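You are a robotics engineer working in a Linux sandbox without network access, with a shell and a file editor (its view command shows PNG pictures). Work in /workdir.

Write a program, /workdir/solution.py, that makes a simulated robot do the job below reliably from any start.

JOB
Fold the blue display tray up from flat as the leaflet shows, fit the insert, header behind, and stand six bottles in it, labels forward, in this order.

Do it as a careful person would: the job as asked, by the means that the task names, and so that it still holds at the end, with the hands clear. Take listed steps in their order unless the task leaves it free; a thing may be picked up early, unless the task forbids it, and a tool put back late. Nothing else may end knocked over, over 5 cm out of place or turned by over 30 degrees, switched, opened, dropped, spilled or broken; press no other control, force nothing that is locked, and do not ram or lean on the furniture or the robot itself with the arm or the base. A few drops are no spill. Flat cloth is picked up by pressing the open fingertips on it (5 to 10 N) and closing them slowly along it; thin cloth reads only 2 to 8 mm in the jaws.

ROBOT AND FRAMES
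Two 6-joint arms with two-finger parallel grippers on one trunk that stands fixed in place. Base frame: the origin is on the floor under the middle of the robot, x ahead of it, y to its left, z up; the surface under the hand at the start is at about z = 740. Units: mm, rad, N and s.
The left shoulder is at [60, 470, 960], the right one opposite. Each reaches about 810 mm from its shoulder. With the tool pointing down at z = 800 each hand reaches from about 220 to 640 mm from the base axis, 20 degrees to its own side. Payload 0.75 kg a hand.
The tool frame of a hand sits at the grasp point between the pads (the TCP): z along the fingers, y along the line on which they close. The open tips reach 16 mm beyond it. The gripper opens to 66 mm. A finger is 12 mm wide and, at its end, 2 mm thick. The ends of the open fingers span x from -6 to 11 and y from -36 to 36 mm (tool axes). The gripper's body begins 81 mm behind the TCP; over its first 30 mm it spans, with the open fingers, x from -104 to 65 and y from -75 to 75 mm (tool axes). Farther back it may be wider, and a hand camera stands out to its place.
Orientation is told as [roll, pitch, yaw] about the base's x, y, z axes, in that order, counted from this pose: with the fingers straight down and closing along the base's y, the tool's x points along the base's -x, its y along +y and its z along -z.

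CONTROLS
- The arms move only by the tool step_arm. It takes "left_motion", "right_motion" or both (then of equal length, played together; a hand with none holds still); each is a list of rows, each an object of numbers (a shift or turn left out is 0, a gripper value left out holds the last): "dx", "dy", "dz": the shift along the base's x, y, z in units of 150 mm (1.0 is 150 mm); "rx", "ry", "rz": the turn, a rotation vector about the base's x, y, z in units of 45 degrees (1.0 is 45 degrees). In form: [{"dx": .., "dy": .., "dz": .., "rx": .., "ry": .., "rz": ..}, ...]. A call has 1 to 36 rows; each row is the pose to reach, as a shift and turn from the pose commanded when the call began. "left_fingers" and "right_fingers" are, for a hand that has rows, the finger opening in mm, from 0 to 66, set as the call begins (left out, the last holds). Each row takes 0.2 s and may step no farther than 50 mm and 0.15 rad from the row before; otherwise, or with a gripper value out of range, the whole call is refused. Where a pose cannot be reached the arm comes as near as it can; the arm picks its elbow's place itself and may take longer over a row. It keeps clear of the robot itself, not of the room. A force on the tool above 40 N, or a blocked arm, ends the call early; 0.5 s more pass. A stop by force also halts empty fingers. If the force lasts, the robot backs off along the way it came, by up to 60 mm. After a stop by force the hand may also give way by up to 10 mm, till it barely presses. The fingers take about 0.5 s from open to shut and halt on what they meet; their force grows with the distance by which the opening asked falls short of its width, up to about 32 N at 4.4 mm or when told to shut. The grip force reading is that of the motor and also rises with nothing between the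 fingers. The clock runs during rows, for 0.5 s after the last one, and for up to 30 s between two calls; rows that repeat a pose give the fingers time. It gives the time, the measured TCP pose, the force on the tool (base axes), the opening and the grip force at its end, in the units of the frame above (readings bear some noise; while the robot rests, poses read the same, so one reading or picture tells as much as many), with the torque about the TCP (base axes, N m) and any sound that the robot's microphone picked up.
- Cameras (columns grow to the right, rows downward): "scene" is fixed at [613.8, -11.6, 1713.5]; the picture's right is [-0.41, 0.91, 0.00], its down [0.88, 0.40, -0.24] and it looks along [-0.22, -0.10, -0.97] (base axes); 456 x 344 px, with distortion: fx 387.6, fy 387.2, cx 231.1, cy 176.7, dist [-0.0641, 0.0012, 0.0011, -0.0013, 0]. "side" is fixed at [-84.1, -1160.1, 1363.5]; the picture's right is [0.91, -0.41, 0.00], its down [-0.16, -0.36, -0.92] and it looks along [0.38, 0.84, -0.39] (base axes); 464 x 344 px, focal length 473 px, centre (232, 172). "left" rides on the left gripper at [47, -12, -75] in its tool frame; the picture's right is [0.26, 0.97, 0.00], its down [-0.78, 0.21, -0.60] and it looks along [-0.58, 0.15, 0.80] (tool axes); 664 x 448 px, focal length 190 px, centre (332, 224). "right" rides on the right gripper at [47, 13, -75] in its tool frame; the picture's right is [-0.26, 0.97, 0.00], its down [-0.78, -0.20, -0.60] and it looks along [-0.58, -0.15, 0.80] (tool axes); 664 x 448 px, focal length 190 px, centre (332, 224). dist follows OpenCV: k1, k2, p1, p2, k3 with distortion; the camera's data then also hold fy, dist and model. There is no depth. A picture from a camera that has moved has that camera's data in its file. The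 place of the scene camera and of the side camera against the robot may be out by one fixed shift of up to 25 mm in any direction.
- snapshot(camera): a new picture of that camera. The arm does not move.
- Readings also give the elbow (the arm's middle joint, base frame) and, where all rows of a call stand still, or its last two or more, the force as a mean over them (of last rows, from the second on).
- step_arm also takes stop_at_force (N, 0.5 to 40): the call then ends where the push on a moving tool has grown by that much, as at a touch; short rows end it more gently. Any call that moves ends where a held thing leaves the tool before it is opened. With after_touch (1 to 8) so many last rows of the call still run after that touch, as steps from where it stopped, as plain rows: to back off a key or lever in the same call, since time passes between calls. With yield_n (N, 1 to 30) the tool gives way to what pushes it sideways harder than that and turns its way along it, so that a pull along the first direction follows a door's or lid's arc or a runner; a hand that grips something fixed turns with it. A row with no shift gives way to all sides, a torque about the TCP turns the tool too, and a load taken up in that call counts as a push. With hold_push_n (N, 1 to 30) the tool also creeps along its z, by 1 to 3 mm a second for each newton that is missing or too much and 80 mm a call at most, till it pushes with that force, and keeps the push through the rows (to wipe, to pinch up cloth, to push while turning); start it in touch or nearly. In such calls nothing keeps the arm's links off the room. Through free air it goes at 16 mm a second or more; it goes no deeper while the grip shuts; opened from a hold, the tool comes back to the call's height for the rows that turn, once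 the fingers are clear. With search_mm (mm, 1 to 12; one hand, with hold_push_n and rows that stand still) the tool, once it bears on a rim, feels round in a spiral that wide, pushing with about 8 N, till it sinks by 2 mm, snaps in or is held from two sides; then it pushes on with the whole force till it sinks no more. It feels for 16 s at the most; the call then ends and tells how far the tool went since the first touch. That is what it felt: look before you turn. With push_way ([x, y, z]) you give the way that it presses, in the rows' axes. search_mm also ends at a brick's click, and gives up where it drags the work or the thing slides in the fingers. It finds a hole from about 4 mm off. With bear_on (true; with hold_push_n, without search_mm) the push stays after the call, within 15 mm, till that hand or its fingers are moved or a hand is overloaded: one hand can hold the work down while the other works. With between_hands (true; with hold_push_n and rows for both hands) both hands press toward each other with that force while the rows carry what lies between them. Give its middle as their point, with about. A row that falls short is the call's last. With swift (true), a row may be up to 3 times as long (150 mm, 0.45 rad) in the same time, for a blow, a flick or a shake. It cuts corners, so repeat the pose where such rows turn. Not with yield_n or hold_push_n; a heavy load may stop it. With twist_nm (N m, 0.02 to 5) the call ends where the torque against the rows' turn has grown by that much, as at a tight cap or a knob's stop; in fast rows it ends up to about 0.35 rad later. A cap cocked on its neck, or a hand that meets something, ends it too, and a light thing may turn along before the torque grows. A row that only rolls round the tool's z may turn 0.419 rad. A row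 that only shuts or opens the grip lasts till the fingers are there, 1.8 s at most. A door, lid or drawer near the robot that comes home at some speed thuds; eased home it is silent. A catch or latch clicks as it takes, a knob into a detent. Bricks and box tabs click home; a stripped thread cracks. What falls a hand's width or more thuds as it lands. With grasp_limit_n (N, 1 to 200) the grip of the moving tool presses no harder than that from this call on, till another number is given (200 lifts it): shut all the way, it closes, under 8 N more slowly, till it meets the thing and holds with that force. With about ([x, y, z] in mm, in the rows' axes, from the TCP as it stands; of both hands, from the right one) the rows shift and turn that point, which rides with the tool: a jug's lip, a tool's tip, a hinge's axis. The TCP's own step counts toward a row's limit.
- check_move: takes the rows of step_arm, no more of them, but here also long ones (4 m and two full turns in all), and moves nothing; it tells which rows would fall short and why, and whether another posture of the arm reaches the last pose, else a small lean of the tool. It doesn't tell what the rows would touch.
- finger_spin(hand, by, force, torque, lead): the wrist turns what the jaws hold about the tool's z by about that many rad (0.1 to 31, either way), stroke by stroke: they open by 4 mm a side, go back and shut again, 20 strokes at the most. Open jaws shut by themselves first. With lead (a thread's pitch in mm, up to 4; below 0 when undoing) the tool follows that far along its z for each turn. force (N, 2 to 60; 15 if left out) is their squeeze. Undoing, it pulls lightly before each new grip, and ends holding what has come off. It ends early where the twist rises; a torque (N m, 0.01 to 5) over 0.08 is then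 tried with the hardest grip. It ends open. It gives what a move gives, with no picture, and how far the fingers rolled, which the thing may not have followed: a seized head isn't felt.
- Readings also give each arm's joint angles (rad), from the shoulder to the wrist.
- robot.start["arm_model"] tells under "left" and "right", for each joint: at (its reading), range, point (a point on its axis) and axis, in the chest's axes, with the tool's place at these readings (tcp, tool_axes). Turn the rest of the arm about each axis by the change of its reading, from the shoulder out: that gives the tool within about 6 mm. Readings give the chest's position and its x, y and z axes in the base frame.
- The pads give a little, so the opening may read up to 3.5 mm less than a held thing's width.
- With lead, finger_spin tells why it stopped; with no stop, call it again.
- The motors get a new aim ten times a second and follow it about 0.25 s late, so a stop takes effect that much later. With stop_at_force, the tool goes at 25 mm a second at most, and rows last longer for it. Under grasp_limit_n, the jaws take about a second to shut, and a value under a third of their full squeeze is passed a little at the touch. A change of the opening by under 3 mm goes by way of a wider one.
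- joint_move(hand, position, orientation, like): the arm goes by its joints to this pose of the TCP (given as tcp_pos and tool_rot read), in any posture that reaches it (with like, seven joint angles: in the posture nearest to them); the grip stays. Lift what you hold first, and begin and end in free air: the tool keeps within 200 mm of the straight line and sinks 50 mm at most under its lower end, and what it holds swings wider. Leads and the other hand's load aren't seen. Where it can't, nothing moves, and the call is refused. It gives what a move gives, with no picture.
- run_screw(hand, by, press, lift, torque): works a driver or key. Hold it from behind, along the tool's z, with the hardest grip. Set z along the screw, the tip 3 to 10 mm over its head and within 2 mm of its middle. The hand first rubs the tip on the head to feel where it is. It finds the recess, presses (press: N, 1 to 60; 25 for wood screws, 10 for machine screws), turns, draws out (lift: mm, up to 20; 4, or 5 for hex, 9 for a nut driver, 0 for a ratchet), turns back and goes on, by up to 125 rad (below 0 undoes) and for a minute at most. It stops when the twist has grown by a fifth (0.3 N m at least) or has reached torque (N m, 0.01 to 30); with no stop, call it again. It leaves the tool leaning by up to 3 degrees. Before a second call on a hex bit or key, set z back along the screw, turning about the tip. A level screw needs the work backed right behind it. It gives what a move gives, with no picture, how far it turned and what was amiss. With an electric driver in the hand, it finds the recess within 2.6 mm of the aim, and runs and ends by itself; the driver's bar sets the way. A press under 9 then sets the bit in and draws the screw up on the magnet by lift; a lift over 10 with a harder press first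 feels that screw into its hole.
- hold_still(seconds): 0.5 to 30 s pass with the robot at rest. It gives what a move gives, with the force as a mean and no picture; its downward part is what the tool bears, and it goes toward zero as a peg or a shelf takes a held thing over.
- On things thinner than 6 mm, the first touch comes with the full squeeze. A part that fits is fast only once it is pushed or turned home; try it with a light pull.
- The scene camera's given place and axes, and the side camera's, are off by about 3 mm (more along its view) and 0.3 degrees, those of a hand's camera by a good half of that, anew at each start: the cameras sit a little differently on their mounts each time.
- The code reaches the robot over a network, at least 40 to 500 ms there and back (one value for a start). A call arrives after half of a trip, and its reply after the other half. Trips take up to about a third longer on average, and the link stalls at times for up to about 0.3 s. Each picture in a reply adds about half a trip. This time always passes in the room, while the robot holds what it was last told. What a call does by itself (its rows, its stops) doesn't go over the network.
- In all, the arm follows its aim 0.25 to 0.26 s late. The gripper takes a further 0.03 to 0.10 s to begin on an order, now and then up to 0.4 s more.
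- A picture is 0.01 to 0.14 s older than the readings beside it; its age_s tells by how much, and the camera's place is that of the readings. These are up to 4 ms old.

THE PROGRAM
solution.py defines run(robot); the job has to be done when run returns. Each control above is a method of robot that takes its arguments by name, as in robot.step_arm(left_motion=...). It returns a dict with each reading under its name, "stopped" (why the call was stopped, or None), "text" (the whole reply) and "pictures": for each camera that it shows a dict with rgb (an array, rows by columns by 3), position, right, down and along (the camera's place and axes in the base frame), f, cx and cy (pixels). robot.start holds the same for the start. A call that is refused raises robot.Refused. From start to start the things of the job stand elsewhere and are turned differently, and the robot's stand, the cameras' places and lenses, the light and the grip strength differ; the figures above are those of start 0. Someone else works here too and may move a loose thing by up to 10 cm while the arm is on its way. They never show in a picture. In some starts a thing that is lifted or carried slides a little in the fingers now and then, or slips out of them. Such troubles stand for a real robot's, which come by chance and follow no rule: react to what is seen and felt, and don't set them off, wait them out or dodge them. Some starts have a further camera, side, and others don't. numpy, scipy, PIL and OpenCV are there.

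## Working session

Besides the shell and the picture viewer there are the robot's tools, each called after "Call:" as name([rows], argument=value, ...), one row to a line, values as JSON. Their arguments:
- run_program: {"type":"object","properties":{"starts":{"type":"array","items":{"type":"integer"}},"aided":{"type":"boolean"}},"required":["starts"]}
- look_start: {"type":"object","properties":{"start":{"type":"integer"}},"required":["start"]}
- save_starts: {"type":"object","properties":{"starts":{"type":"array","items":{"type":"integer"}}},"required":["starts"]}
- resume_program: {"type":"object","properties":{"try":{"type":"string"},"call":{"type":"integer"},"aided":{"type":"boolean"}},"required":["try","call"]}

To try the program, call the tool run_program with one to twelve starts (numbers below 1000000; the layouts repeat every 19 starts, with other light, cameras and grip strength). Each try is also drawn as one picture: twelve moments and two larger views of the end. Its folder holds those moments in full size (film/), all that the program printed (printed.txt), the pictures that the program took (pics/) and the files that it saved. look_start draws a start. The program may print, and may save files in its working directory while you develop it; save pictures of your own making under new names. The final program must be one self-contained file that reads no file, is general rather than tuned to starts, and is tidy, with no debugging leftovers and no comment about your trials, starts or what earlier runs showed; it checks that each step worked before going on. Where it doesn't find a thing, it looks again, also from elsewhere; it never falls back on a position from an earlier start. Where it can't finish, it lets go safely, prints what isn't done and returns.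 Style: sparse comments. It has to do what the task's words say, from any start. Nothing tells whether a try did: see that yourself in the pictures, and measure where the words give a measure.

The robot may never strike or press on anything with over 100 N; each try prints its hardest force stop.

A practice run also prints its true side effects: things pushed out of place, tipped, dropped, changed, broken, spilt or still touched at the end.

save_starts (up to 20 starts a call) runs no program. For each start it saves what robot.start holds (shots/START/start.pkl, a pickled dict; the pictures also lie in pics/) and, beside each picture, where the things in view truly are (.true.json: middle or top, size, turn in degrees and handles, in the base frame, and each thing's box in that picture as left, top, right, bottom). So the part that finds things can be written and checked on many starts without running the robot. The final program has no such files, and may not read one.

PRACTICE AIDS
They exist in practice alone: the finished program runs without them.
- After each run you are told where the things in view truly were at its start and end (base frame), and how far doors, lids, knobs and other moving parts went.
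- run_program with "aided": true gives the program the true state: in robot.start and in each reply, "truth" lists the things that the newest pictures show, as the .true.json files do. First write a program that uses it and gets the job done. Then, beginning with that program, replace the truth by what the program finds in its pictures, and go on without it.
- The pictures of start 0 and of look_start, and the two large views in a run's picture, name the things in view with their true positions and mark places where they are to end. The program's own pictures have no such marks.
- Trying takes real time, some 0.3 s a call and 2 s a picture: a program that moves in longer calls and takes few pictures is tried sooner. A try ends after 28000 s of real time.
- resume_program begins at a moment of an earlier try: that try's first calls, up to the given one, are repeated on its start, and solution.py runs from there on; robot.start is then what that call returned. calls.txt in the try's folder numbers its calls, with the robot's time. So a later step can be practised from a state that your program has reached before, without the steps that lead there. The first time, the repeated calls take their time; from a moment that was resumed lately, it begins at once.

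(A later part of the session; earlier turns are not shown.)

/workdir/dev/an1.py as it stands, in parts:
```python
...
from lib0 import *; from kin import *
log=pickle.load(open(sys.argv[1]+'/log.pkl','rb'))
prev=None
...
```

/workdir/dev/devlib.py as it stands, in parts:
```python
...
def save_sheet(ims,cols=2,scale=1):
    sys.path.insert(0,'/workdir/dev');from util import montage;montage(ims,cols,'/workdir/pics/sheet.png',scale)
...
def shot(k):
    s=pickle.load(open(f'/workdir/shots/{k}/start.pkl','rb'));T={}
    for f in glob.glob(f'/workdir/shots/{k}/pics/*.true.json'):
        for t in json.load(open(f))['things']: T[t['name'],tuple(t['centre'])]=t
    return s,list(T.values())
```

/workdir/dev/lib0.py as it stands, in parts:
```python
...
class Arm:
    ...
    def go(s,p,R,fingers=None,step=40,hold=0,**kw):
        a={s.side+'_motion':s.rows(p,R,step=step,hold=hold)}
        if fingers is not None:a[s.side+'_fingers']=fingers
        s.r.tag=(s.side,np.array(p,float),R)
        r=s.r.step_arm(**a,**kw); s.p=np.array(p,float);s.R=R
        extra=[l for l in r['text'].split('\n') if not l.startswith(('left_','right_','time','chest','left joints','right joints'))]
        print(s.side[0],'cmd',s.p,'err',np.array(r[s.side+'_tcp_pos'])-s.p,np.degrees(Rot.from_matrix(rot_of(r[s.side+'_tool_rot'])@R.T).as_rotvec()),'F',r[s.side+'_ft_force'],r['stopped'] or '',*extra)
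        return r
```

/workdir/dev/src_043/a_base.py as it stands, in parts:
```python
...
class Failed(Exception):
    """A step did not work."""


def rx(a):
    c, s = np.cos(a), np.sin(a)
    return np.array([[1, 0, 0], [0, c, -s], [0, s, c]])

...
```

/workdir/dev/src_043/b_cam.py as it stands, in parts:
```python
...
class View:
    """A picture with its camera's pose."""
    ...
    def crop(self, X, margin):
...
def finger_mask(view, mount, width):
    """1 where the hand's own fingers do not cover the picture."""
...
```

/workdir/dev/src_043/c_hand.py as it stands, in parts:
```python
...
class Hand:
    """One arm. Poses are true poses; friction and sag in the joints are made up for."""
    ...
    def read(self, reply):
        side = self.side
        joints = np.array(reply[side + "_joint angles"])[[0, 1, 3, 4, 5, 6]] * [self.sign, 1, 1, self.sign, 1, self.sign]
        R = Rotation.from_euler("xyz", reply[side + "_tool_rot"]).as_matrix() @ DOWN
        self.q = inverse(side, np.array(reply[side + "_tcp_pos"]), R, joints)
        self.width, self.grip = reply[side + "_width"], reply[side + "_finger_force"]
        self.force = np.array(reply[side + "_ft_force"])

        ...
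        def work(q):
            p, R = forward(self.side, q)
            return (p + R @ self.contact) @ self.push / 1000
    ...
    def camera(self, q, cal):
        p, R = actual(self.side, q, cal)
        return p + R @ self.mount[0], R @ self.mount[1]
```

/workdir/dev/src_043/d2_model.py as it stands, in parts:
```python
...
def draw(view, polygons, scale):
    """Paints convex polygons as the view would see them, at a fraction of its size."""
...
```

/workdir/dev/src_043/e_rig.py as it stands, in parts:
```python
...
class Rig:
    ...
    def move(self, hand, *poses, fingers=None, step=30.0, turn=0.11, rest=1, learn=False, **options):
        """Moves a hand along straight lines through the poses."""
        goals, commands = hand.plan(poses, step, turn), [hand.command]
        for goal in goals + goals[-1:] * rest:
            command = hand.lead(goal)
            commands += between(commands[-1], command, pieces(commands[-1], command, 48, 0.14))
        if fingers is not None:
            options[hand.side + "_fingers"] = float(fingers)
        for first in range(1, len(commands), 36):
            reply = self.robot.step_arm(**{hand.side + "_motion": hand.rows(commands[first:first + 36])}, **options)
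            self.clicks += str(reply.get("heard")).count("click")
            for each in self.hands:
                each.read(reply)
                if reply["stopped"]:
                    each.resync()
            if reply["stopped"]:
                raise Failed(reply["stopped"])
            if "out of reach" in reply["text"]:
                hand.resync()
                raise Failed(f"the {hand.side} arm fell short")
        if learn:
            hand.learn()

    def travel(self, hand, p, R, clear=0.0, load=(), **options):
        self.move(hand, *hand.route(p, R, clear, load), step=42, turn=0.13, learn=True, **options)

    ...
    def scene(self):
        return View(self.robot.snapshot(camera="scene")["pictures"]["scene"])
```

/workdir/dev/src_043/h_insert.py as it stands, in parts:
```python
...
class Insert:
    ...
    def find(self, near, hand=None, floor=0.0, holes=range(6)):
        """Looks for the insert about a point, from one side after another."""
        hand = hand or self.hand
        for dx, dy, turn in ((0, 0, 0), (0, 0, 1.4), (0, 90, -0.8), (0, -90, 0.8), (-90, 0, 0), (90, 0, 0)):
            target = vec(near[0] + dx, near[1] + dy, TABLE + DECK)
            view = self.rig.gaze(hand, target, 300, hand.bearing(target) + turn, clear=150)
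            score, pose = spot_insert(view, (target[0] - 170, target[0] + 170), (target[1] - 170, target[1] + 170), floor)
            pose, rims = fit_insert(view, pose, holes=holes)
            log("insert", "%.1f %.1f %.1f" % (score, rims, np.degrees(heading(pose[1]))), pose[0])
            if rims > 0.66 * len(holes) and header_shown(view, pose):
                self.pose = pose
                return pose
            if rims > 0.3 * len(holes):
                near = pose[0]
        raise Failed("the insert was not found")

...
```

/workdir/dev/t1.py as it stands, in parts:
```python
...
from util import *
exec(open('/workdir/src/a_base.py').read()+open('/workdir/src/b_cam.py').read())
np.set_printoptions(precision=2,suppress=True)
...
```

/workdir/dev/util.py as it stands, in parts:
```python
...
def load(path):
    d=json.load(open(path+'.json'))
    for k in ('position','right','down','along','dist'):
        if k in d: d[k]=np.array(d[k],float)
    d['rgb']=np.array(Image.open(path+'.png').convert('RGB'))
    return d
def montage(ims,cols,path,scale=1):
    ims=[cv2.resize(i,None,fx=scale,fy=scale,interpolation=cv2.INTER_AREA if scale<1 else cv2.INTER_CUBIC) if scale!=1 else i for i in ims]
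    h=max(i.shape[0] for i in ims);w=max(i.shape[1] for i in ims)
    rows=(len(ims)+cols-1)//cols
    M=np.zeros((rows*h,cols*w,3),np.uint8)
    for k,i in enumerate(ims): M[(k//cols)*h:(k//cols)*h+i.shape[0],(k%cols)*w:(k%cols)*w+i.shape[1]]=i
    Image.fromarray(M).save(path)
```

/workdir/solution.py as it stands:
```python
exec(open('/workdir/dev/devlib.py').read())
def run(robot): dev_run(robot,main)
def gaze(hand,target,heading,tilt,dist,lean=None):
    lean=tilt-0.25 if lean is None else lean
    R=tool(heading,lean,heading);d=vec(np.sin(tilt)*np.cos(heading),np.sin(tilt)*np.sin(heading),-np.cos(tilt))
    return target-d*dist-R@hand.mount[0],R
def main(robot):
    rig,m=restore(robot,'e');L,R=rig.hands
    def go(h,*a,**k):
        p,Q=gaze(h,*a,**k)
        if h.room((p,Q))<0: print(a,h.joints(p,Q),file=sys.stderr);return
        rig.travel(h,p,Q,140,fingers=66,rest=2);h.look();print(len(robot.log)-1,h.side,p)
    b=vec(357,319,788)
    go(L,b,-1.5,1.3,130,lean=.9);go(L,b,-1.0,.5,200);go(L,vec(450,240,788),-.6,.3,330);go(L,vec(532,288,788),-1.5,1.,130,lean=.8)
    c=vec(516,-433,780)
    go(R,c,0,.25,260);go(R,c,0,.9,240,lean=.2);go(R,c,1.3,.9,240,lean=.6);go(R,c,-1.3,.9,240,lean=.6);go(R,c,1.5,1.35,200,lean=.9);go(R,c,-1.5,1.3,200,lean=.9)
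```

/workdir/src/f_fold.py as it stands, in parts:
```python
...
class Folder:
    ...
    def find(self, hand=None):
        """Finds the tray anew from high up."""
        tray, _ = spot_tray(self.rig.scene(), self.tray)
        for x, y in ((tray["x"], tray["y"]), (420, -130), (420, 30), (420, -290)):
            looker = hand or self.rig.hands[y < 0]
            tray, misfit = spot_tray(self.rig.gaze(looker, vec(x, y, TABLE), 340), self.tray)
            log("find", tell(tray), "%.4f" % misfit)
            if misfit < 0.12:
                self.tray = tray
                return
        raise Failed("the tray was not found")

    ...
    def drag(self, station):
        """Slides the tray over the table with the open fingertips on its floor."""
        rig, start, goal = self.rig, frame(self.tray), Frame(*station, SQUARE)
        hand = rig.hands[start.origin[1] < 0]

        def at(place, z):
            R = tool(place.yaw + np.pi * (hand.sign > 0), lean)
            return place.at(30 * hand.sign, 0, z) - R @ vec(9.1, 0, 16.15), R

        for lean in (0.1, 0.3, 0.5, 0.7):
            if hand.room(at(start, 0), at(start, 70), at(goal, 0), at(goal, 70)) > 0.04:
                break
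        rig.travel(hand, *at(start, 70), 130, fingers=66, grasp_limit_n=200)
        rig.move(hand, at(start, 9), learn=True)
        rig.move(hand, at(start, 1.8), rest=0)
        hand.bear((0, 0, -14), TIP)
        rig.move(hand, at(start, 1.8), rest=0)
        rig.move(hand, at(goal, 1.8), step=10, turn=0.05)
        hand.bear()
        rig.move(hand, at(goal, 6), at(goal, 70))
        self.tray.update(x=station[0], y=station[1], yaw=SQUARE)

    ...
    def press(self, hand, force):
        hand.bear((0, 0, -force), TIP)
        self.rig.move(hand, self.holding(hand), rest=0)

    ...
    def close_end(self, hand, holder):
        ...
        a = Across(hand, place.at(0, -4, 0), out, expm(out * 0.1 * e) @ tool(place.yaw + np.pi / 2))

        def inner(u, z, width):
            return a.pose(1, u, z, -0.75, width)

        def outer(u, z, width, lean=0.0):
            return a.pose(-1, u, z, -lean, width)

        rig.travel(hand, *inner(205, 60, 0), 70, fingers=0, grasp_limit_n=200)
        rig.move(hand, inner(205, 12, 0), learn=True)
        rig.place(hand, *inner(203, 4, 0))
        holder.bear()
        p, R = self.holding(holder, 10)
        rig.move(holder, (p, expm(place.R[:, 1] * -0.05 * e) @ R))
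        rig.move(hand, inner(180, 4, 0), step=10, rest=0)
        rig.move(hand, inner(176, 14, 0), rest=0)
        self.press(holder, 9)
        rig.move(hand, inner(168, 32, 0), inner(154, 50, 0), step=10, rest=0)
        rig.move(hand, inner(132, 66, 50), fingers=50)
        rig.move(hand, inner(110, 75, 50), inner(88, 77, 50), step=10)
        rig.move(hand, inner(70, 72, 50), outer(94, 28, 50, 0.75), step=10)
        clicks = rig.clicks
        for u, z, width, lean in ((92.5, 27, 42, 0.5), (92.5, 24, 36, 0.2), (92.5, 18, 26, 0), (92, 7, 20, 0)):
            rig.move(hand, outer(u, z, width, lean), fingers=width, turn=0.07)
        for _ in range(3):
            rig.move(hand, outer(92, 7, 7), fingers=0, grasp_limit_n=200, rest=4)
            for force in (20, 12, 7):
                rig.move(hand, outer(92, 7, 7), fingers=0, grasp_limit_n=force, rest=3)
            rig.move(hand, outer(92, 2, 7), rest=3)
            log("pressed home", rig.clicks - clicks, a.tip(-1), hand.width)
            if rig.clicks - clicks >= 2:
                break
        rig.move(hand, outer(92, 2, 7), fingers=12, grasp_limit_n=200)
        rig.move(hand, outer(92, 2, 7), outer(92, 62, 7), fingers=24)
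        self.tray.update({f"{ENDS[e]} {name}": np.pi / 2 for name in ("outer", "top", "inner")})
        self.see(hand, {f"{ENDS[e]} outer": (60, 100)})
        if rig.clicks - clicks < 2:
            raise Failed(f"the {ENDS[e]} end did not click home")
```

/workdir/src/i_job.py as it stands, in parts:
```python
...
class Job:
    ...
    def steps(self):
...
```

```bash
cd /workdir; ls shots/5/pics; cat shots/5/pics/*scene*.true.json | head -c 2500; echo; grep -l -i leaflet -r dev/*.py | head; ls runs | head -12; ls runs/037_start3
```

```text
000_left.json
000_left.png
000_left.true.json
000_right.json
000_right.png
000_right.true.json
000_scene.json
000_scene.png
000_scene.true.json
000_side.json
000_side.png
000_side.true.json
{"time_s": 0.0, "things": [{"name": "blue display tray", "centre": [429.0, -68.0, 741.0], "size": [181.0, 117.0, 2.0], "yaw": 117.0, "tilt": 0, "foot_top_z": [740.0, 742.0], "box": [216, 159, 284, 202]}, {"name": "white display insert", "centre": [364.0, -347.0, 802.0], "size": [166.0, 111.0, 125.0], "yaw": 59.0, "tilt": 0, "foot_top_z": [740.0, 865.0], "box": [288, 218, 351, 290]}, {"name": "syrup bottle", "centre": [329.0, 148.0, 788.0], "size": [35.0, 35.0, 96.0], "yaw": -84.0, "tilt": 0, "foot_top_z": [740.0, 836.0], "box": [159, 147, 176, 168]}, {"name": "syrup bottle", "centre": [331.0, 258.0, 788.0], "size": [35.0, 35.0, 96.0], "yaw": -9.0, "tilt": 0, "foot_top_z": [740.0, 836.0], "box": [129, 125, 148, 147]}, {"name": "syrup bottle", "centre": [412.0, 170.0, 788.0], "size": [35.0, 35.0, 96.0], "yaw": -115.0, "tilt": 0, "foot_top_z": [740.0, 836.0], "box": [172, 120, 187, 142]}, {"name": "syrup bottle", "centre": [426.0, 268.0, 788.0], "size": [35.0, 35.0, 96.0], "yaw": -26.0, "tilt": 0, "foot_top_z": [740.0, 836.0], "box": [148, 98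, 165, 121]}, {"name": "syrup bottle", "centre": [526.0, 172.0, 788.0], "size": [35.0, 35.0, 96.0], "yaw": -162.0, "tilt": 0, "foot_top_z": [740.0, 836.0], "box": [196, 89, 210, 113]}, {"name": "syrup bottle", "centre": [616.0, 200.0, 788.0], "size": [35.0, 35.0, 96.0], "yaw": -29.0, "tilt": 0, "foot_top_z": [740.0, 836.0], "box": [207, 61, 220, 87]}, {"name": "blue display tray back wall", "centre": [355.0, -104.0, 741.0], "moves": "turns", "axis": [-0.45, 0.89, 0.0], "pivot": [377.0, -94.0, 741.0], "now": -0.0, "shut_open": [90.0, 0.0], "box": [214, 192, 278, 213]}, {"name": "blue display tray right back ear", "centre": [306.0, -2.0, 741.0], "handles": [[300.0, 19.0, 741.0]], "moves": "turns", "axis": [0.89, 0.45, 0.0], "pivot": [316.0, -25.0, 741.0], "now": -0.0, "shut_open": [90.0, 0.0], "box": [196, 190, 216, 208]}, {"name": "blue display tray right outer wall", "centre": [378.0, 35.0, 741.0], "moves": "turns", "axis": [0.89, 0.45, 0.0], "pivot": [388.0, 14.0, 741.0], "now": 0.0, "shut_open": [90.0, 0.0], "box": [199, 169, 218, 192]}, {"name": "blue display tray right wall top", "centre": [366.0, 58.0, 741.0], "moves": "turns", "axis": [0.89, 0.45, 0.0], "pivot": [367.0, 56.0, 741.0], "now": -0.0, "shut_open": [90.0, 0.0], "box": [198, 159, 204, 189]}, {"name": "blue display tray left back ear", "centre": [408.0, -206.0, 741.0], "handles": [[421.0, -223.0, 741.0]], "moves": "turns", "axis": [-0.89, -0.45, 0.0], "pivo
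002_start0
003_start0
004_start0
005_start3
006_start16
006_start3
006_start8
007_start3
008_start3
009_start3
010_start3
011_start3
calls.txt
film
film.png
log.pkl
out.txt
pics
printed.txt
solution.py
```

```bash
cd /workdir; cat > dev/t2.py <<'E'
exec(open('/workdir/dev/devlib.py').read())
ims=[]
for k in (5,7,16):
    s,T=shot(k)
    ims.append(np.array(s['pictures']['scene']['rgb']))
for k in (7,):
    s,T=shot(k);ims.append(cv2.resize(np.array(s['pictures']['right']['rgb']),(456,344)))
save_sheet(ims,2,1.5)
E
python3 dev/t2.py
```

```text
(no output)
```

View /workdir/pics/sheet.png

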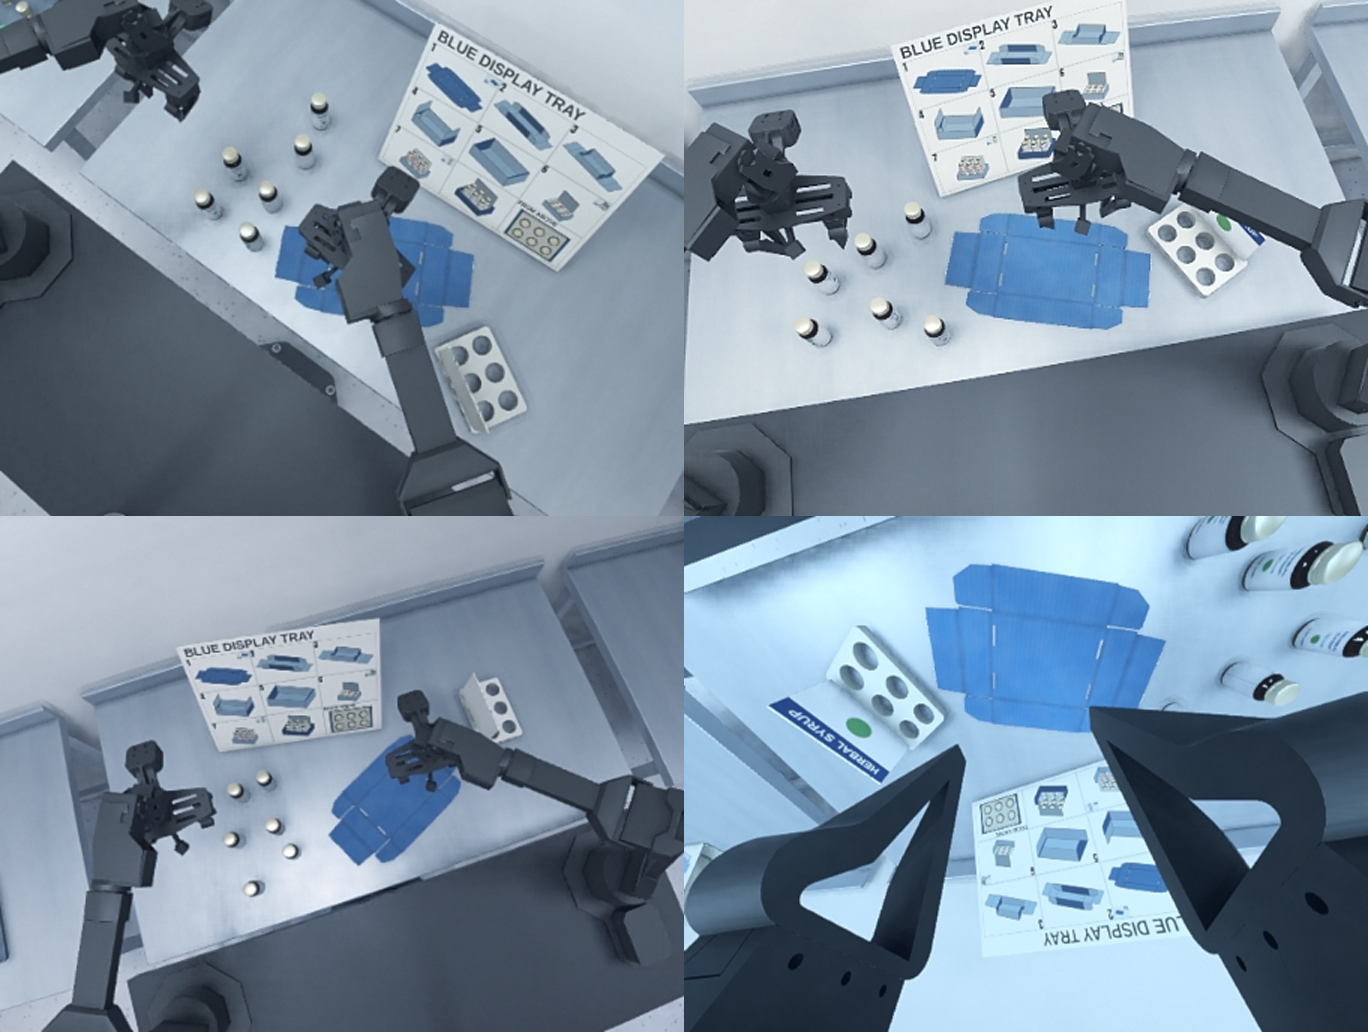

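```bash
cd /workdir; cp dev/devlib.py dev/devlib_old.py; cat > dev/devlib.py <<'E'
import pickle,glob,sys,os,contextlib,traceback,time,json
exec(''.join(open(f).read() for f in sorted(glob.glob('/workdir/src/*.py'))))
np.set_printoptions(suppress=True,precision=1,linewidth=170)
ROBOT=[None];BASE=[0]
class Rec:
    def __init__(s,robot):
        s.robot=robot;s.start=robot.start;s.Refused=robot.Refused;s.log=[('start',{},robot.start,None)];s.last=robot.start;s.known={}
    def __getattr__(s,name):
        f=getattr(s.robot,name)
        def g(**kw):
            r=f(**kw); s.log.append((name,kw,r,None));s.last=r
            if name!='snapshot':
                ex=[l for l in r['text'].split('\n') if l and not l.startswith(('left_','right_','time','chest','left joints','right joints','stops so far'))]
                if ex or r['stopped']: print('   !!',ncall(),(r['stopped'] or '')[:80],[e[:130] for e in ex if not e.startswith('stopped')])
            return r
        return g
    def save(s): pickle.dump([None]*BASE[0]+s.log,open('log.pkl','wb'))
def ncall(): return BASE[0]+len(ROBOT[0].log)-1
def truth(r,name): return [t for t in r.get('truth',[]) if t['name']==name]
def brief(r):
    t=truth(r,'blue display tray')
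    return ' '.join('%s=%.0f'%(''.join(w[0] for w in t['name'].split()[3:]),t['now']) for t in r.get('truth',[]) if abs(t.get('now',0))>1.5)+(' @%d,%d,%d %d t%s'%(*t[0]['centre'],t[0]['yaw'],t[0]['tilt']) if t else '')
def log(*a):
    if ROBOT[0] is None: return print(*a)
    r=ROBOT[0];print(ncall(),*a,*(['|',brief(r.last)[:110]] if a[0] in('see','find') else []))
def tell(s): return '%.1f %.1f %.1f '%(s['x'],s['y'],np.degrees(s['yaw']))+' '.join('%s=%.1f'%(''.join(w[0] for w in k.split()),np.degrees(s[k])) for k in CREASES if abs(s[k])>.02)
class Pk(pickle.Pickler):
    def persistent_id(s,o):
        if o is ROBOT[0] and o is not None: return 'robot'
        if isinstance(o,type) and globals().get(o.__name__) is o and o.__module__==Hand.__module__: return o.__name__
class Up(pickle.Unpickler):
    def persistent_load(s,n): return ROBOT[0] if n=='robot' else globals()[n]
def keep(job,k):
    Pk(open(f'state_{k}.pkl','wb')).dump((job,ncall()));print('## step',k,'call',ncall(),'cpu %d'%time.process_time())
def rundir(run): return sorted(glob.glob(f'/workdir/runs/{run}*'))[-1]
def restore(run,k):
    job,BASE[0]=Up(open(f'{rundir(run)}/state_{k}.pkl','rb')).load();return job
def dev_run(robot,main):
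    robot=ROBOT[0]=Rec(robot)
    try:
        with contextlib.redirect_stdout(open('out.txt','w',buffering=1)):
            try: main(robot)
            except Exception: print(''.join(l for l in traceback.format_exc().splitlines(True) if not l.startswith('    '))[-700:])
    finally: robot.save()
def getlog(run): return pickle.load(open(rundir(run)+'/log.pkl','rb'))
def save_sheet(ims,cols=2,scale=1):
    sys.path.insert(0,'/workdir/dev');from util import montage;montage(ims,cols,'/workdir/pics/sheet.png',scale)
def sheet(run,ids=None,cam=None,scale=1,cols=3,crop=None):
    ims=[]
    for i,e in enumerate(getlog(run)):
        if e and e[0]=='snapshot' and (ids is None or i in ids) and (cam is None or e[1]['camera']==cam):
            im=np.array(e[2]['pictures'][e[1]['camera']]['rgb'])
            if crop: im=im[crop[1]:crop[3],crop[0]:crop[2]].copy()
            cv2.putText(im,str(i),(3,16),0,.55,(255,0,0),2);ims.append(im)
    save_sheet(ims,cols,scale)
def load_view(L,i,rig):
    n,kw,r,_=L[i];cam=kw['camera'];pic=r['pictures'][cam]
    if cam in('scene','side'): return View(pic)
    h=getattr(rig,cam);h.read([x[2] for x in L[:i] if x and "left_joint angles" in x[2]][-1]);v=View(pic,*h.camera(h.q,h.cal));v.free=finger_mask(v,h.mount,h.width);v.hand=h;v.q=h.q;return v
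def overlay(v,polys,weight=None):
    im=v.rgb.copy()
    if weight is not None: im[weight<.5]//=2
    m=(draw(v,polys,1)>.5).astype(np.uint8);im[(m-cv2.erode(m,np.ones((3,3),np.uint8)))>0]=(255,0,0);return im
def shot(k):
    s=pickle.load(open(f'/workdir/shots/{k}/start.pkl','rb'));T={}
    for f in glob.glob(f'/workdir/shots/{k}/pics/*.true.json'):
        for t in json.load(open(f))['things']: T[t['name'],tuple(t['centre'])]=t
    return s,list(T.values())
def hand_boxes(w):
    B=[((-24,-77,-100),(24,77,-77)),((-120,-26,-142),(-40,26,-97)),((25,-25,-93),(66,25,-72)),((-42,-35,-200),(35,35,-100))]
    for s in (1,-1):
        for z0,z1,x0,x1,t in ((4,16,-4,11,7),(-10,4,-10,14,13),(-30,-10,-17,18,21),(-77,-30,-27,28,26)):
            y=sorted((s*w/2,s*(w/2+t)));B.append(((x0,y[0],z0),(x1,y[1],z1)))
    return np.array(B,float)
def hand_gap(a,wa,b,wb):
    g=np.stack(np.meshgrid(*[np.linspace(0,1,5)]*3),-1).reshape(-1,3);best=1e9
    for (p,R),w,(p2,R2),w2 in ((a,wa,b,wb),(b,wb,a,wa)):
        B=hand_boxes(w);P=(B[:,None,0]+(B[:,None,1]-B[:,None,0])*g).reshape(-1,3);P=(P@R.T+p-p2)@R2;C=hand_boxes(w2)
        best=min(best,np.linalg.norm(np.maximum(np.maximum(C[:,None,0]-P,P-C[:,None,1]),0),axis=-1).min())
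    return best
def play(robot,run=None,first=0,last=99):
    job=restore(run,first) if run else Job(robot)
    for k,(name,step) in enumerate(job.steps()):
        if first<=k<=last: step();keep(job,k+1)
E
cat > sheet <<'E'
#!/usr/bin/env python3
exec(open('/workdir/dev/devlib.py').read())
import argparse
a=argparse.ArgumentParser();a.add_argument('ids',nargs='*',type=int);a.add_argument('-r');a.add_argument('-s',type=float,default=1);a.add_argument('-c',type=int,default=3);a.add_argument('-x');a.add_argument('-m');a=a.parse_args()
sheet(a.r or '',a.ids or None,a.m,a.s,a.c,a.x and eval(a.x))
E
cat > sol <<'E'
#!/bin/bash
printf "exec(open('/workdir/dev/devlib.py').read())\ndef run(robot): dev_run(robot,lambda r:play(r,$1))\n" > /workdir/solution.py
E
chmod +x sol; ./sol ""; cat solution.py
```

```text
exec(open('/workdir/dev/devlib.py').read())
def run(robot): dev_run(robot,lambda r:play(r,))
```

Call:
run_program(starts=[3], aided=true)

```text
start 3: the program ran to its end; ended at 163 s after 108 calls; force stops 0; side effects: none; picture: runs/044_start3/film.png
truly, at the start (base frame, mm): blue display tray middle [487.0, -71.0, 741.0], turned -87.0 degrees; white display insert middle [516.0, -433.0, 802.0], turned 2.0 degrees; syrup bottle middle [324.0, 217.0, 788.0], turned -32.0 degrees; syrup bottle middle [388.0, 225.0, 788.0], turned -173.0 degrees; syrup bottle middle [580.0, 168.0, 788.0], turned -96.0 degrees; syrup bottle middle [357.0, 319.0, 788.0], turned 163.0 degrees; syrup bottle middle [515.0, 201.0, 788.0], turned -149.0 degrees; syrup bottle middle [532.0, 288.0, 788.0], turned 38.0 degrees; blue display tray front wall middle [404.0, -74.0, 741.0], turned to -0.0 degrees (shut 90.0, open 0.0); blue display tray left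 front ear middle [401.0, 39.0, 741.0], turned to -0.0 degrees (shut 90.0, open 0.0); blue display tray right front ear middle [411.0, -188.0, 741.0], turned to 0.0 degrees (shut 90.0, open 0.0); blue display tray left inner wall middle [479.0, 95.0, 741.0], turned to -0.0 degrees (shut 90.0, open 0.0); blue display tray left outer wall middle [481.0, 44.0, 741.0], turned to 0.0 degrees (shut 90.0, open 0.0); blue display tray left wall top middle [480.0, 70.0, 741.0], turned to -0.0 degrees (shut 90.0, open 0.0); blue display tray right outer wall middle [492.0, -185.0, 741.0], turned to 0.0 degrees (shut 90.0, open 0.0); blue display tray right wall top middle [493.0, -211.0, 741.0], turned to -0.0 degrees (shut 90.0, open 0.0)
truly, at the end (base frame, mm): blue display tray middle [487.0, -71.0, 741.0], turned -87.0 degrees; white display insert middle [516.0, -433.0, 802.0], turned 2.0 degrees; syrup bottle middle [302.0, 437.0, 788.0], turned -32.0 degrees; syrup bottle middle [424.0, 434.0, 788.0], turned -173.0 degrees; syrup bottle middle [611.0, 433.0, 788.0], turned -96.0 degrees; syrup bottle middle [363.0, 437.0, 788.0], turned 163.0 degrees; syrup bottle middle [487.0, 434.0, 788.0], turned -149.0 degrees; syrup bottle middle [549.0, 435.0, 788.0], turned 37.0 degrees; blue display tray right outer wall middle [492.0, -185.0, 741.0], turned to 0.0 degrees (shut 90.0, open 0.0); blue display tray right wall top middle [493.0, -211.0, 741.0], turned to -0.0 degrees (shut 90.0, open 0.0); blue display tray right back ear middle [572.0, -181.0, 741.0], turned to 0.0 degrees (shut 90.0, open 0.0); blue display tray right front ear middle [411.0, -188.0, 741.0], turned to 0.0 degrees (shut 90.0, open 0.0); blue display tray back wall middle [569.0, -67.0, 741.0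], turned to -0.0 degrees (shut 90.0, open 0.0); blue display tray front wall middle [404.0, -74.0, 741.0], turned to -0.0 degrees (shut 90.0, open 0.0); blue display tray right inner wall middle [494.0, -236.0, 741.0], turned to -0.0 degrees (shut 90.0, open 0.0); blue display tray left outer wall middle [481.0, 44.0, 741.0], turned to 0.0 degrees (shut 90.0, open 0.0)
truly, parts that move: blue display tray front wall turns from 90 (shut) to 0 (open) degrees: -0 at the start, -0 to -0 on the way, -0 at the end; blue display tray left front ear turns from 90 (shut) to 0 (open) degrees: -0 at the start, -0 to -0 on the way, -0 at the end; blue display tray right front ear turns from 90 (shut) to 0 (open) degrees: 0 at the start, 0 to 0 on the way, 0 at the end; blue display tray left inner wall turns from 90 (shut) to 0 (open) degrees: -0 at the start, -0 to -0 on the way, -0 at the end; blue display tray left outer wall turns from 90 (shut) to 0 (open) degrees: 0 at the start, 0 to 0 on the way, 0 at the end; blue display tray left wall top turns from 90 (shut) to 0 (open) degrees: -0 at the start, -0 to -0 on the way, -0 at the end; blue display tray right outer wall turns from 90 (shut) to 0 (open) degrees: 0 at the start, 0 to 0 on the way, 0 at the end; blue display tray right wall top turns from 90 (shut) to 0 (open) degrees: -0 at the start, -0 to -0 on the way, -0 at the end
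```

```bash
cd /workdir; ./o
```

```text
== /workdir/runs/044_start3
5 sight right [487.9 -81.7  -1.6] 0.99
5 cal 1 490.0 -68.1 -89.3  [0.]
7 sight right [488.5 -68.4  -1.6] 1.01
7 cal 1 489.2 -66.0 -88.5  [0.3 0.5]
9 sight right [488.9 -66.4  -1.5] 0.98
9 cal 1 488.8 -66.4 -88.3  [0.2 0.5 0.2]
12 sight left [484.1 -79.7  -1.5] 0.99
12 cal 1 487.9 -66.3 -87.4  [0.3 0.5 0.1 0.1]
14 sight left [487.2 -66.   -1.5] 0.98
14 cal 1 487.8 -66.3 -87.2  [0.3 0.5 0.1 0.2 0.3]
16 sight left [488.5 -65.6  -1.5] 0.99
16 cal 1 487.5 -66.0 -86.9  [0.3 0.5 0.1 0.3 0.3 0.2]
## step 1 call 17 cpu 4
20 survey [[579.1007664312358, 172.32533975205294], [513.4407621037454, 205.3533857307669], [529.4788433705112, 292.88590792482626], [354.46092885005226, 322.50005629942814], [385.48936000929996, 228.
22 survey [[579.1007664312358, 172.32533975205294], [513.4407621037454, 205.3533857307669], [529.4788433705112, 292.88590792482626], [354.46092885005226, 322.50005629942814], [385.48936000929996, 228.
24 hover [0.3 0.6 0. ]
27 picked 26.9 33.2
29 grip 0.037 -0.011 [ 0.4 -0.1 16.3] [-0.2 -0.1 16.4]
31 down 2.075588032236592
36 hover [-0.2  0.2  0. ]
39 picked 27.0 33.2
41 grip 0.039 0.012 [-1.1  0.4  2.5] [-0.6  0.4  2.4]
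43 down 1.1033321988801426
48 hover [0.4 0.7 0. ]
51 picked 27.0 33.1
53 grip 0.053 0.019 [-1.   0.5  3.2] [-0.2  0.5  3. ]
55 down 0.7524899896231538
60 hover [0.4 1.3 0. ]
67 picked 26.9 32.5
69 grip 0.071 0.016 [-0.5  0.4  0.4] [0.2 0.4 0.3]
71 down 2.599936283155454
76 hover [-0.3  0.9  0. ]
82 picked 27.3 33.2
84 grip 0.054 0.005 [-0.9  0.5  0.9] [-0.6  0.5  0.9]
86 down 2.5031747492892897
91 hover [0.1 1.3 0. ]
94 picked 27.1 33.3
96 grip 0.042 0.008 [-0.4  0.4  0.2] [-0.   0.4  0.2]
98 down 2.3304017634235095
## step 2 call 102 cpu 6
106 insert 5.4 6.0 2.0 [ 519.5 -428.3  740. ]
## step 3 call 106 cpu 6
108 see 488.3 -66.7 -87.0  0.0008 |  @487,-71,741 -87 t0
Traceback (most recent call last):
  File "<string>", line 42, in dev_run
  File "solution.py", line 2, in <lambda>
  File "<string>", line 84, in play
  File "<string>", line 1678, in square_blank
  File "<string>", line 1048, in drag
TypeError: list indices must be integers or slices, not numpy.bool
```

```bash
cd /workdir; sed -i 's/rig.hands\[start.origin\[1\] < 0\]/rig.hands[int(start.origin[1] < 0)]/; s/self.rig.hands\[y < 0\]/self.rig.hands[int(y < 0)]/' src/f_fold.py; sed -i 's/log("survey", .*/log("survey", len(self.loose))/' src/g_bottles.py; ./sheet 24 29 41 34 -c 2 -x "(132,0,532,300)" -s 1.3; sed -n 24,36p runs/044_start3/calls.txt | cut -c1-150
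```

```text
24 57.2 s snapshot
25 58.3 s step_arm
26 59.3 s step_arm
27 60.7 s step_arm
28 63.4 s step_arm
29 63.4 s snapshot
30 64.5 s step_arm
31 65.7 s step_arm
32 66.9 s step_arm
33 68.3 s step_arm
34 68.3 s snapshot
35 71.1 s step_arm
36 71.2 s snapshot
```

View /workdir/pics/sheet.png

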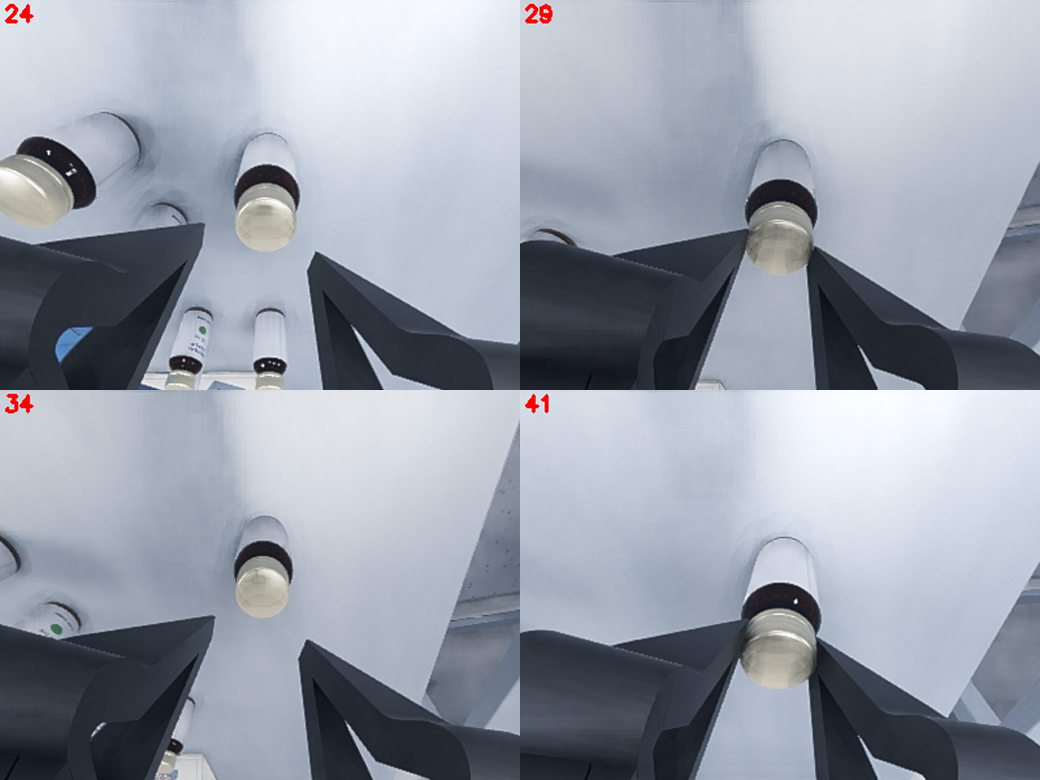

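```bash
cd /workdir; ./sol "'044',3"
```

```text
(no output)
```

Call:
resume_program(try="044_start3", call=106, aided=true)

```text
start 3: the program ran to its end; ended at 575 s after 201 calls; force stops 0; side effects: dp tray front is still touched; dp tray left side is still touched; dp tray left inner is still touched; picture: runs/045_start3/film.png
truly, at the start (base frame, mm): blue display tray middle [487.0, -71.0, 741.0], turned -87.0 degrees; white display insert middle [516.0, -433.0, 802.0], turned 2.0 degrees; syrup bottle middle [324.0, 217.0, 788.0], turned -32.0 degrees; syrup bottle middle [388.0, 225.0, 788.0], turned -173.0 degrees; syrup bottle middle [580.0, 168.0, 788.0], turned -96.0 degrees; syrup bottle middle [357.0, 319.0, 788.0], turned 163.0 degrees; syrup bottle middle [515.0, 201.0, 788.0], turned -149.0 degrees; syrup bottle middle [532.0, 288.0, 788.0], turned 38.0 degrees; blue display tray front wall middle [404.0, -74.0, 741.0], turned to -0.0 degrees (shut 90.0, open 0.0); blue display tray left front ear middle [401.0, 39.0, 741.0], turned to -0.0 degrees (shut 90.0, open 0.0); blue display tray right front ear middle [411.0, -188.0, 741.0], turned to 0.0 degrees (shut 90.0, open 0.0); blue display tray left inner wall middle [479.0, 95.0, 741.0], turned to -0.0 degrees (shut 90.0, open 0.0); blue display tray left outer wall middle [481.0, 44.0, 741.0], turned to 0.0 degrees (shut 90.0, open 0.0); blue display tray left wall top middle [480.0, 70.0, 741.0], turned to -0.0 degrees (shut 90.0, open 0.0); blue display tray right outer wall middle [492.0, -185.0, 741.0], turned to 0.0 degrees (shut 90.0, open 0.0); blue display tray right wall top middle [493.0, -211.0, 741.0], turned to -0.0 degrees (shut 90.0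, open 0.0)
truly, at the end (base frame, mm): blue display tray middle [378.0, -41.0, 741.0], turned -91.0 degrees; white display insert middle [516.0, -433.0, 802.0], turned 2.0 degrees; syrup bottle middle [302.0, 437.0, 788.0], turned -32.0 degrees; syrup bottle middle [424.0, 434.0, 788.0], turned -173.0 degrees; syrup bottle middle [611.0, 433.0, 788.0], turned -96.0 degrees; syrup bottle middle [363.0, 437.0, 788.0], turned 163.0 degrees; syrup bottle middle [487.0, 434.0, 788.0], turned -149.0 degrees; syrup bottle middle [549.0, 435.0, 788.0], turned 37.0 degrees; blue display tray left inner wall middle [380.0, 31.0, 768.0], turned to 39.0 degrees (shut 90.0, open 0.0); blue display tray left wall top middle [380.0, 47.0, 787.0], turned to 103.8 degrees (shut 90.0, open 0.0); blue display tray left outer wall middle [380.0, 50.0, 765.0], turned to 90.5 degrees (shut 90.0, open 0.0); blue display tray left back ear middle [415.0, 46.0, 765.0], turned to 90.0 degrees (shut 90.0, open 0.0); blue display tray left front ear middle [347.0, 48.0, 763.0], turned to 90.0 degrees (shut 90.0, open 0.0); blue display tray front wall middle [319.0, -39.0, 765.0], turned to 89.2 degrees (shut 90.0, open 0.0); blue display tray right front ear middle [342.0, -131.0, 763.0], turned to 84.8 degrees (shut 90.0, open 0.0); blue display tray back wall middle [438.0, -43.0, 765.0], turned to 86.1 degrees (shut 90.0, open 0.0)
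truly, parts that move: blue display tray front wall turns from 90 (shut) to 0 (open) degrees: -0 at the start, -0 to 145 on the way, 89.2 at the end; blue display tray left front ear turns from 90 (shut) to 0 (open) degrees: -0 at the start, -1.5 to 143.8 on the way, 90 at the end; blue display tray right front ear turns from 90 (shut) to 0 (open) degrees: 0 at the start, -8.2 to 146.3 on the way, 84.8 at the end; blue display tray left inner wall turns from 90 (shut) to 0 (open) degrees: -0 at the start, -0.1 to 39 on the way, 39 at the end; blue display tray left outer wall turns from 90 (shut) to 0 (open) degrees: 0 at the start, -0.1 to 90.6 on the way, 90.5 at the end; blue display tray left wall top turns from 90 (shut) to 0 (open) degrees: -0 at the start, -0.1 to 103.8 on the way, 103.8 at the end; blue display tray right outer wall turns from 90 (shut) to 0 (open) degrees: 0 at the start, 0 to 2 on the way, 0.8 at the end; blue display tray right wall top turns from 90 (shut) to 0 (open) degrees: -0 at the start, -0 to 0.3 on the way, 0.3 at the end
```

```bash
cd /workdir; ./o
```

```text
== /workdir/runs/045_start3
108 see 488.0 -66.5 -87.1  0.0011 |  @487,-71,741 -87 t0
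116 see 396.7 -85.9 -91.5  0.0020 |  @395,-89,741 -92 t0
124 see 384.2 -89.6 -91.6  0.0026 |  @383,-92,741 -92 t0
126 sight right [383.9 -88.5  -1.6] 0.97
126 cal 2 383.4 -89.1 -91.7  [0.3 0.5 0.1 0.3 0.3 0.2 0.1]
128 sight right [383.3 -88.7  -1.6] 0.99
128 cal 2 383.3 -89.0 -91.7  [0.3 0.7 0.3 0.3 0.3 0.2 0.3 0.4]
130 sight right [383.8 -90.4  -1.6] 0.99
130 cal 2 383.9 -88.8 -91.7  [0.5 0.5 0.5 0.3 0.4 0.2 0.3 0.3 0.4]
133 sight left [384.8 -87.5  -1.6] 0.98
133 cal 2 385.5 -89.0 -91.7  [0.5 0.6 0.4 0.3 0.6 0.6 0.4 0.3 0.5 0.3]
135 sight left [387.6 -88.7  -1.6] 0.97
135 cal 2 385.5 -88.3 -91.4  [0.6 0.6 0.4 0.4 1.1 0.6 0.5 0.3 0.5 0.6 0.5]
137 sight left [385.6 -87.7  -1.6] 0.97
137 cal 2 385.4 -88.2 -91.3  [0.6 0.6 0.5 0.3 1.1 0.6 0.5 0.3 0.5 0.6 0.6 0.4]
## step 4 call 138 cpu 6
140 see 385.9 -88.3 -91.4 b=-3.0 0.0029 |  @383,-92,741 -92 t0
161 caught [44.6  4.9] 54.8
162 pinched [45.8  1.4] 60.6
165 rolled [22.1 27.5] 43.6
171 see 384.3 -88.5 -93.8 b=12.7 0.0025 |  @381,-92,741 -94 t0
177 pinched [44.   1.6] 59.3
178 rolled [23.3 28.4] 44.8
184 see 376.8 -89.4 -96.7 b=18.4 0.0027 |  @374,-93,741 -97 t0
191 bent [-9.1 19.2] 1.5
196 see 393.1 -94.9 -96.6 b=85.9 0.0031 |  @391,-99,741 -97 t0
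## step 5 call 196 cpu 8
198 see 393.5 -95.1 -96.7 b=85.9 0.0021 |  @391,-99,741 -97 t0
211 caught [46.7  3.6] 54.6
212 pinched [46.4  0.8] 61.6
215 rolled [31.6 30.8] 46.5
221 see 395.2 -95.9 -96.5 b=85.9 f=18.3 0.0027 |  @393,-100,741 -97 t0
228 bent [-17.  24.] 1.1
233 see 382.8 -91.4 -96.6 b=85.9 f=85.6 0.0030 |  @381,-95,741 -97 t0
## step 6 call 233 cpu 9
236 see 383.7 -92.3 -96.2 b=86.0 f=85.2 0.0037 | bw=86 fw=86 @381,-95,741 -97 t0
240 hold 0.9
244 see 382.8 -27.3 -90.2 b=85.9 f=88.0 rbe=1.3 rfe=-1.3 0.0023 | fw=88 bw=85 @381,-31,741 -91 t0
249 ear 1.0 [ 0.1 -0.3  0.8] [-2.4 -1.3  0.1]
256 ear 1.4 [-0.4  0.3  0.3] [ 0.4 -0.9  0. ]
260 see 384.0 -26.6 -90.2 b=85.9 f=88.0 rbe=82.9 rfe=83.3 0.0022 | fw=88 rfe=85 rbe=84 bw=86 @382,-31,741 -91 t0
## step 7 call 263 cpu 12
266 see 383.4 -24.4 -89.9 b=85.6 f=86.6 rbe=82.9 rfe=83.3 0.0027 | rbe=84 rfe=85 bw=86 fw=86 @381,-28,741 -91 t0
270 hold 0.9
274 see 377.6 -33.5 -89.5 b=87.4 f=88.0 lbe=-1.8 rbe=82.9 rfe=83.3 0.0036 | fw=89 rfe=85 rbe=84 bw=86 @374,-37,741 -91 t0
279 ear 0.8 [ 0.1 -0.3 -0.6] [ 0.4 -0.8  0.6]
286 ear 1.0 [0.1 0.2 0.4] [ 3.2  2.2 -0.1]
290 see 379.4 -36.7 -90.8 b=86.9 f=88.0 lbe=85.1 lfe=81.1 rbe=82.9 rfe=83.3 0.0026 | fw=89 rfe=85 rbe=84 lfe=83 lbe=86 bw=86 @377,-39,741 -92 t0
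   !! 307 stopped in row 4 (left hand): the held thing left the tool; the commanded pose i []
Traceback (most recent call last):
  File "<string>", line 42, in dev_run
  File "solution.py", line 2, in <lambda>
  File "<string>", line 84, in play
  File "<string>", line 1733, in <lambda>
  File "<string>", line 1703, in end
  File "<string>", line 1273, in close_end
  File "<string>", line 909, in move
<run_path>.Failed: stopped in row 4 (left hand): the held thing left the tool; the commanded pose is now the measured one
```

```bash
cd /workdir; cat > dev/t2.py <<'E'
exec(open('/workdir/dev/devlib.py').read())
L=getlog('045')
for i in range(298,308):
    n,kw,r,_=L[i];print(i,n,{k:(len(v) if isinstance(v,list) else v) for k,v in kw.items()},r['left_tcp_pos'],r['left_width'],r['left_finger_force'],r['left_ft_force'],'R',r['right_tcp_pos'],r['right_ft_force'],r['right_joint angles'][1::2])
E
python3 dev/t2.py
```

```text
298 step_arm {'left_motion': 3} [396.4, 163.1, 754.4] 0.2 25.7 [-1.8, 5.2, 1.4] R [317.0, -83.0, 787.3] [0.6, -0.8, -2.5] [0.508, 2.023, 0.436]
299 step_arm {'left_motion': 1} [398.4, 160.8, 764.6] 0.2 26.1 [-0.2, 6.0, -3.1] R [317.7, -84.2, 787.4] [0.4, -2.3, -1.4] [0.508, 2.025, 0.436]
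300 step_arm {'right_motion': 1} [394.0, 153.6, 765.6] 0.2 25.5 [-0.5, 3.2, -1.5] R [314.6, -88.0, 777.9] [-6.2, -12.0, 21.3] [0.522, 2.012, 0.421]
301 step_arm {'left_motion': 5} [393.7, 131.9, 800.5] 0.2 25.7 [0.2, 2.8, -2.7] R [314.7, -87.5, 777.9] [-5.8, -10.7, 20.4] [0.522, 2.011, 0.421]
302 step_arm {'left_motion': 2, 'left_fingers': 50.0} [391.7, 127.0, 799.7] 50.3 0.0 [-1.8, 4.0, 2.1] R [314.9, -87.4, 778.0] [-5.0, -10.4, 19.8] [0.524, 2.011, 0.419]
303 step_arm {'left_motion': 7} [388.8, 80.7, 811.5] 50.3 0.0 [-3.9, 3.0, 1.3] R [315.1, -87.0, 778.0] [-4.1, -8.8, 18.7] [0.524, 2.009, 0.419]
304 step_arm {'left_motion': 5} [390.9, 52.1, 797.6] 50.3 0.0 [-1.6, 3.8, 2.8] R [315.1, -86.4, 777.9] [-3.8, -7.4, 18.5] [0.524, 2.009, 0.419]
305 step_arm {'left_motion': 5, 'left_fingers': 42.0} [390.5, 41.8, 795.0] 42.5 0.4 [-2.8, 3.3, 1.9] R [315.2, -86.1, 777.9] [-4.1, -9.3, 18.4] [0.525, 2.007, 0.417]
306 step_arm {'left_motion': 6, 'left_fingers': 36.0} [387.6, 35.5, 786.8] 35.5 0.5 [-1.7, 3.2, 2.1] R [315.8, -85.9, 778.0] [-4.8, -8.4, 18.3] [0.525, 2.007, 0.417]
307 step_arm {'left_motion': 4, 'left_fingers': 26.0} [387.1, 36.2, 777.7] 25.7 0.4 [-0.2, 0.5, 1.0] R [315.9, -85.4, 778.0] [-0.6, 0.0, 1.2] [0.525, 2.005, 0.417]
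```

```bash
cd /workdir; python3 - <<'E'
s=open('src/a_base.py').read()
s=s.replace('''    """A step did not work."""
''','''    """A step did not work."""


class Slipped(Failed):
    """What the fingers touched has left them."""
''');open('src/a_base.py','w').write(s)
s=open('src/e_rig.py').read()
s=s.replace('''                raise Failed(reply["stopped"])''','''                raise (Slipped if "left the tool" in reply["stopped"] else Failed)(reply["stopped"])''');open('src/e_rig.py','w').write(s)
s=open('src/f_fold.py').read()
a=s.index("        rig.move(hand, inner(132, 66, 50), fingers=50)");b=s.index("        self.tray.update({f\"{ENDS[e]} {name}\"")
s=s[:a]+s[a:b].replace("rig.move(hand, ","go(")+s[b:]
s=s.replace('''        rig.travel(hand, *inner(205, 60, 0), 70''','''        def go(*poses, **options):
            for _ in range(3):
                try:
                    return rig.move(hand, *poses, **options)
                except Slipped:
                    self.press(holder, 9)
                    poses = poses[-1:]

        rig.travel(hand, *inner(205, 60, 0), 70''')
open('src/f_fold.py','w').write(s)
E
./sol "'045',7"
```

```text
(no output)
```

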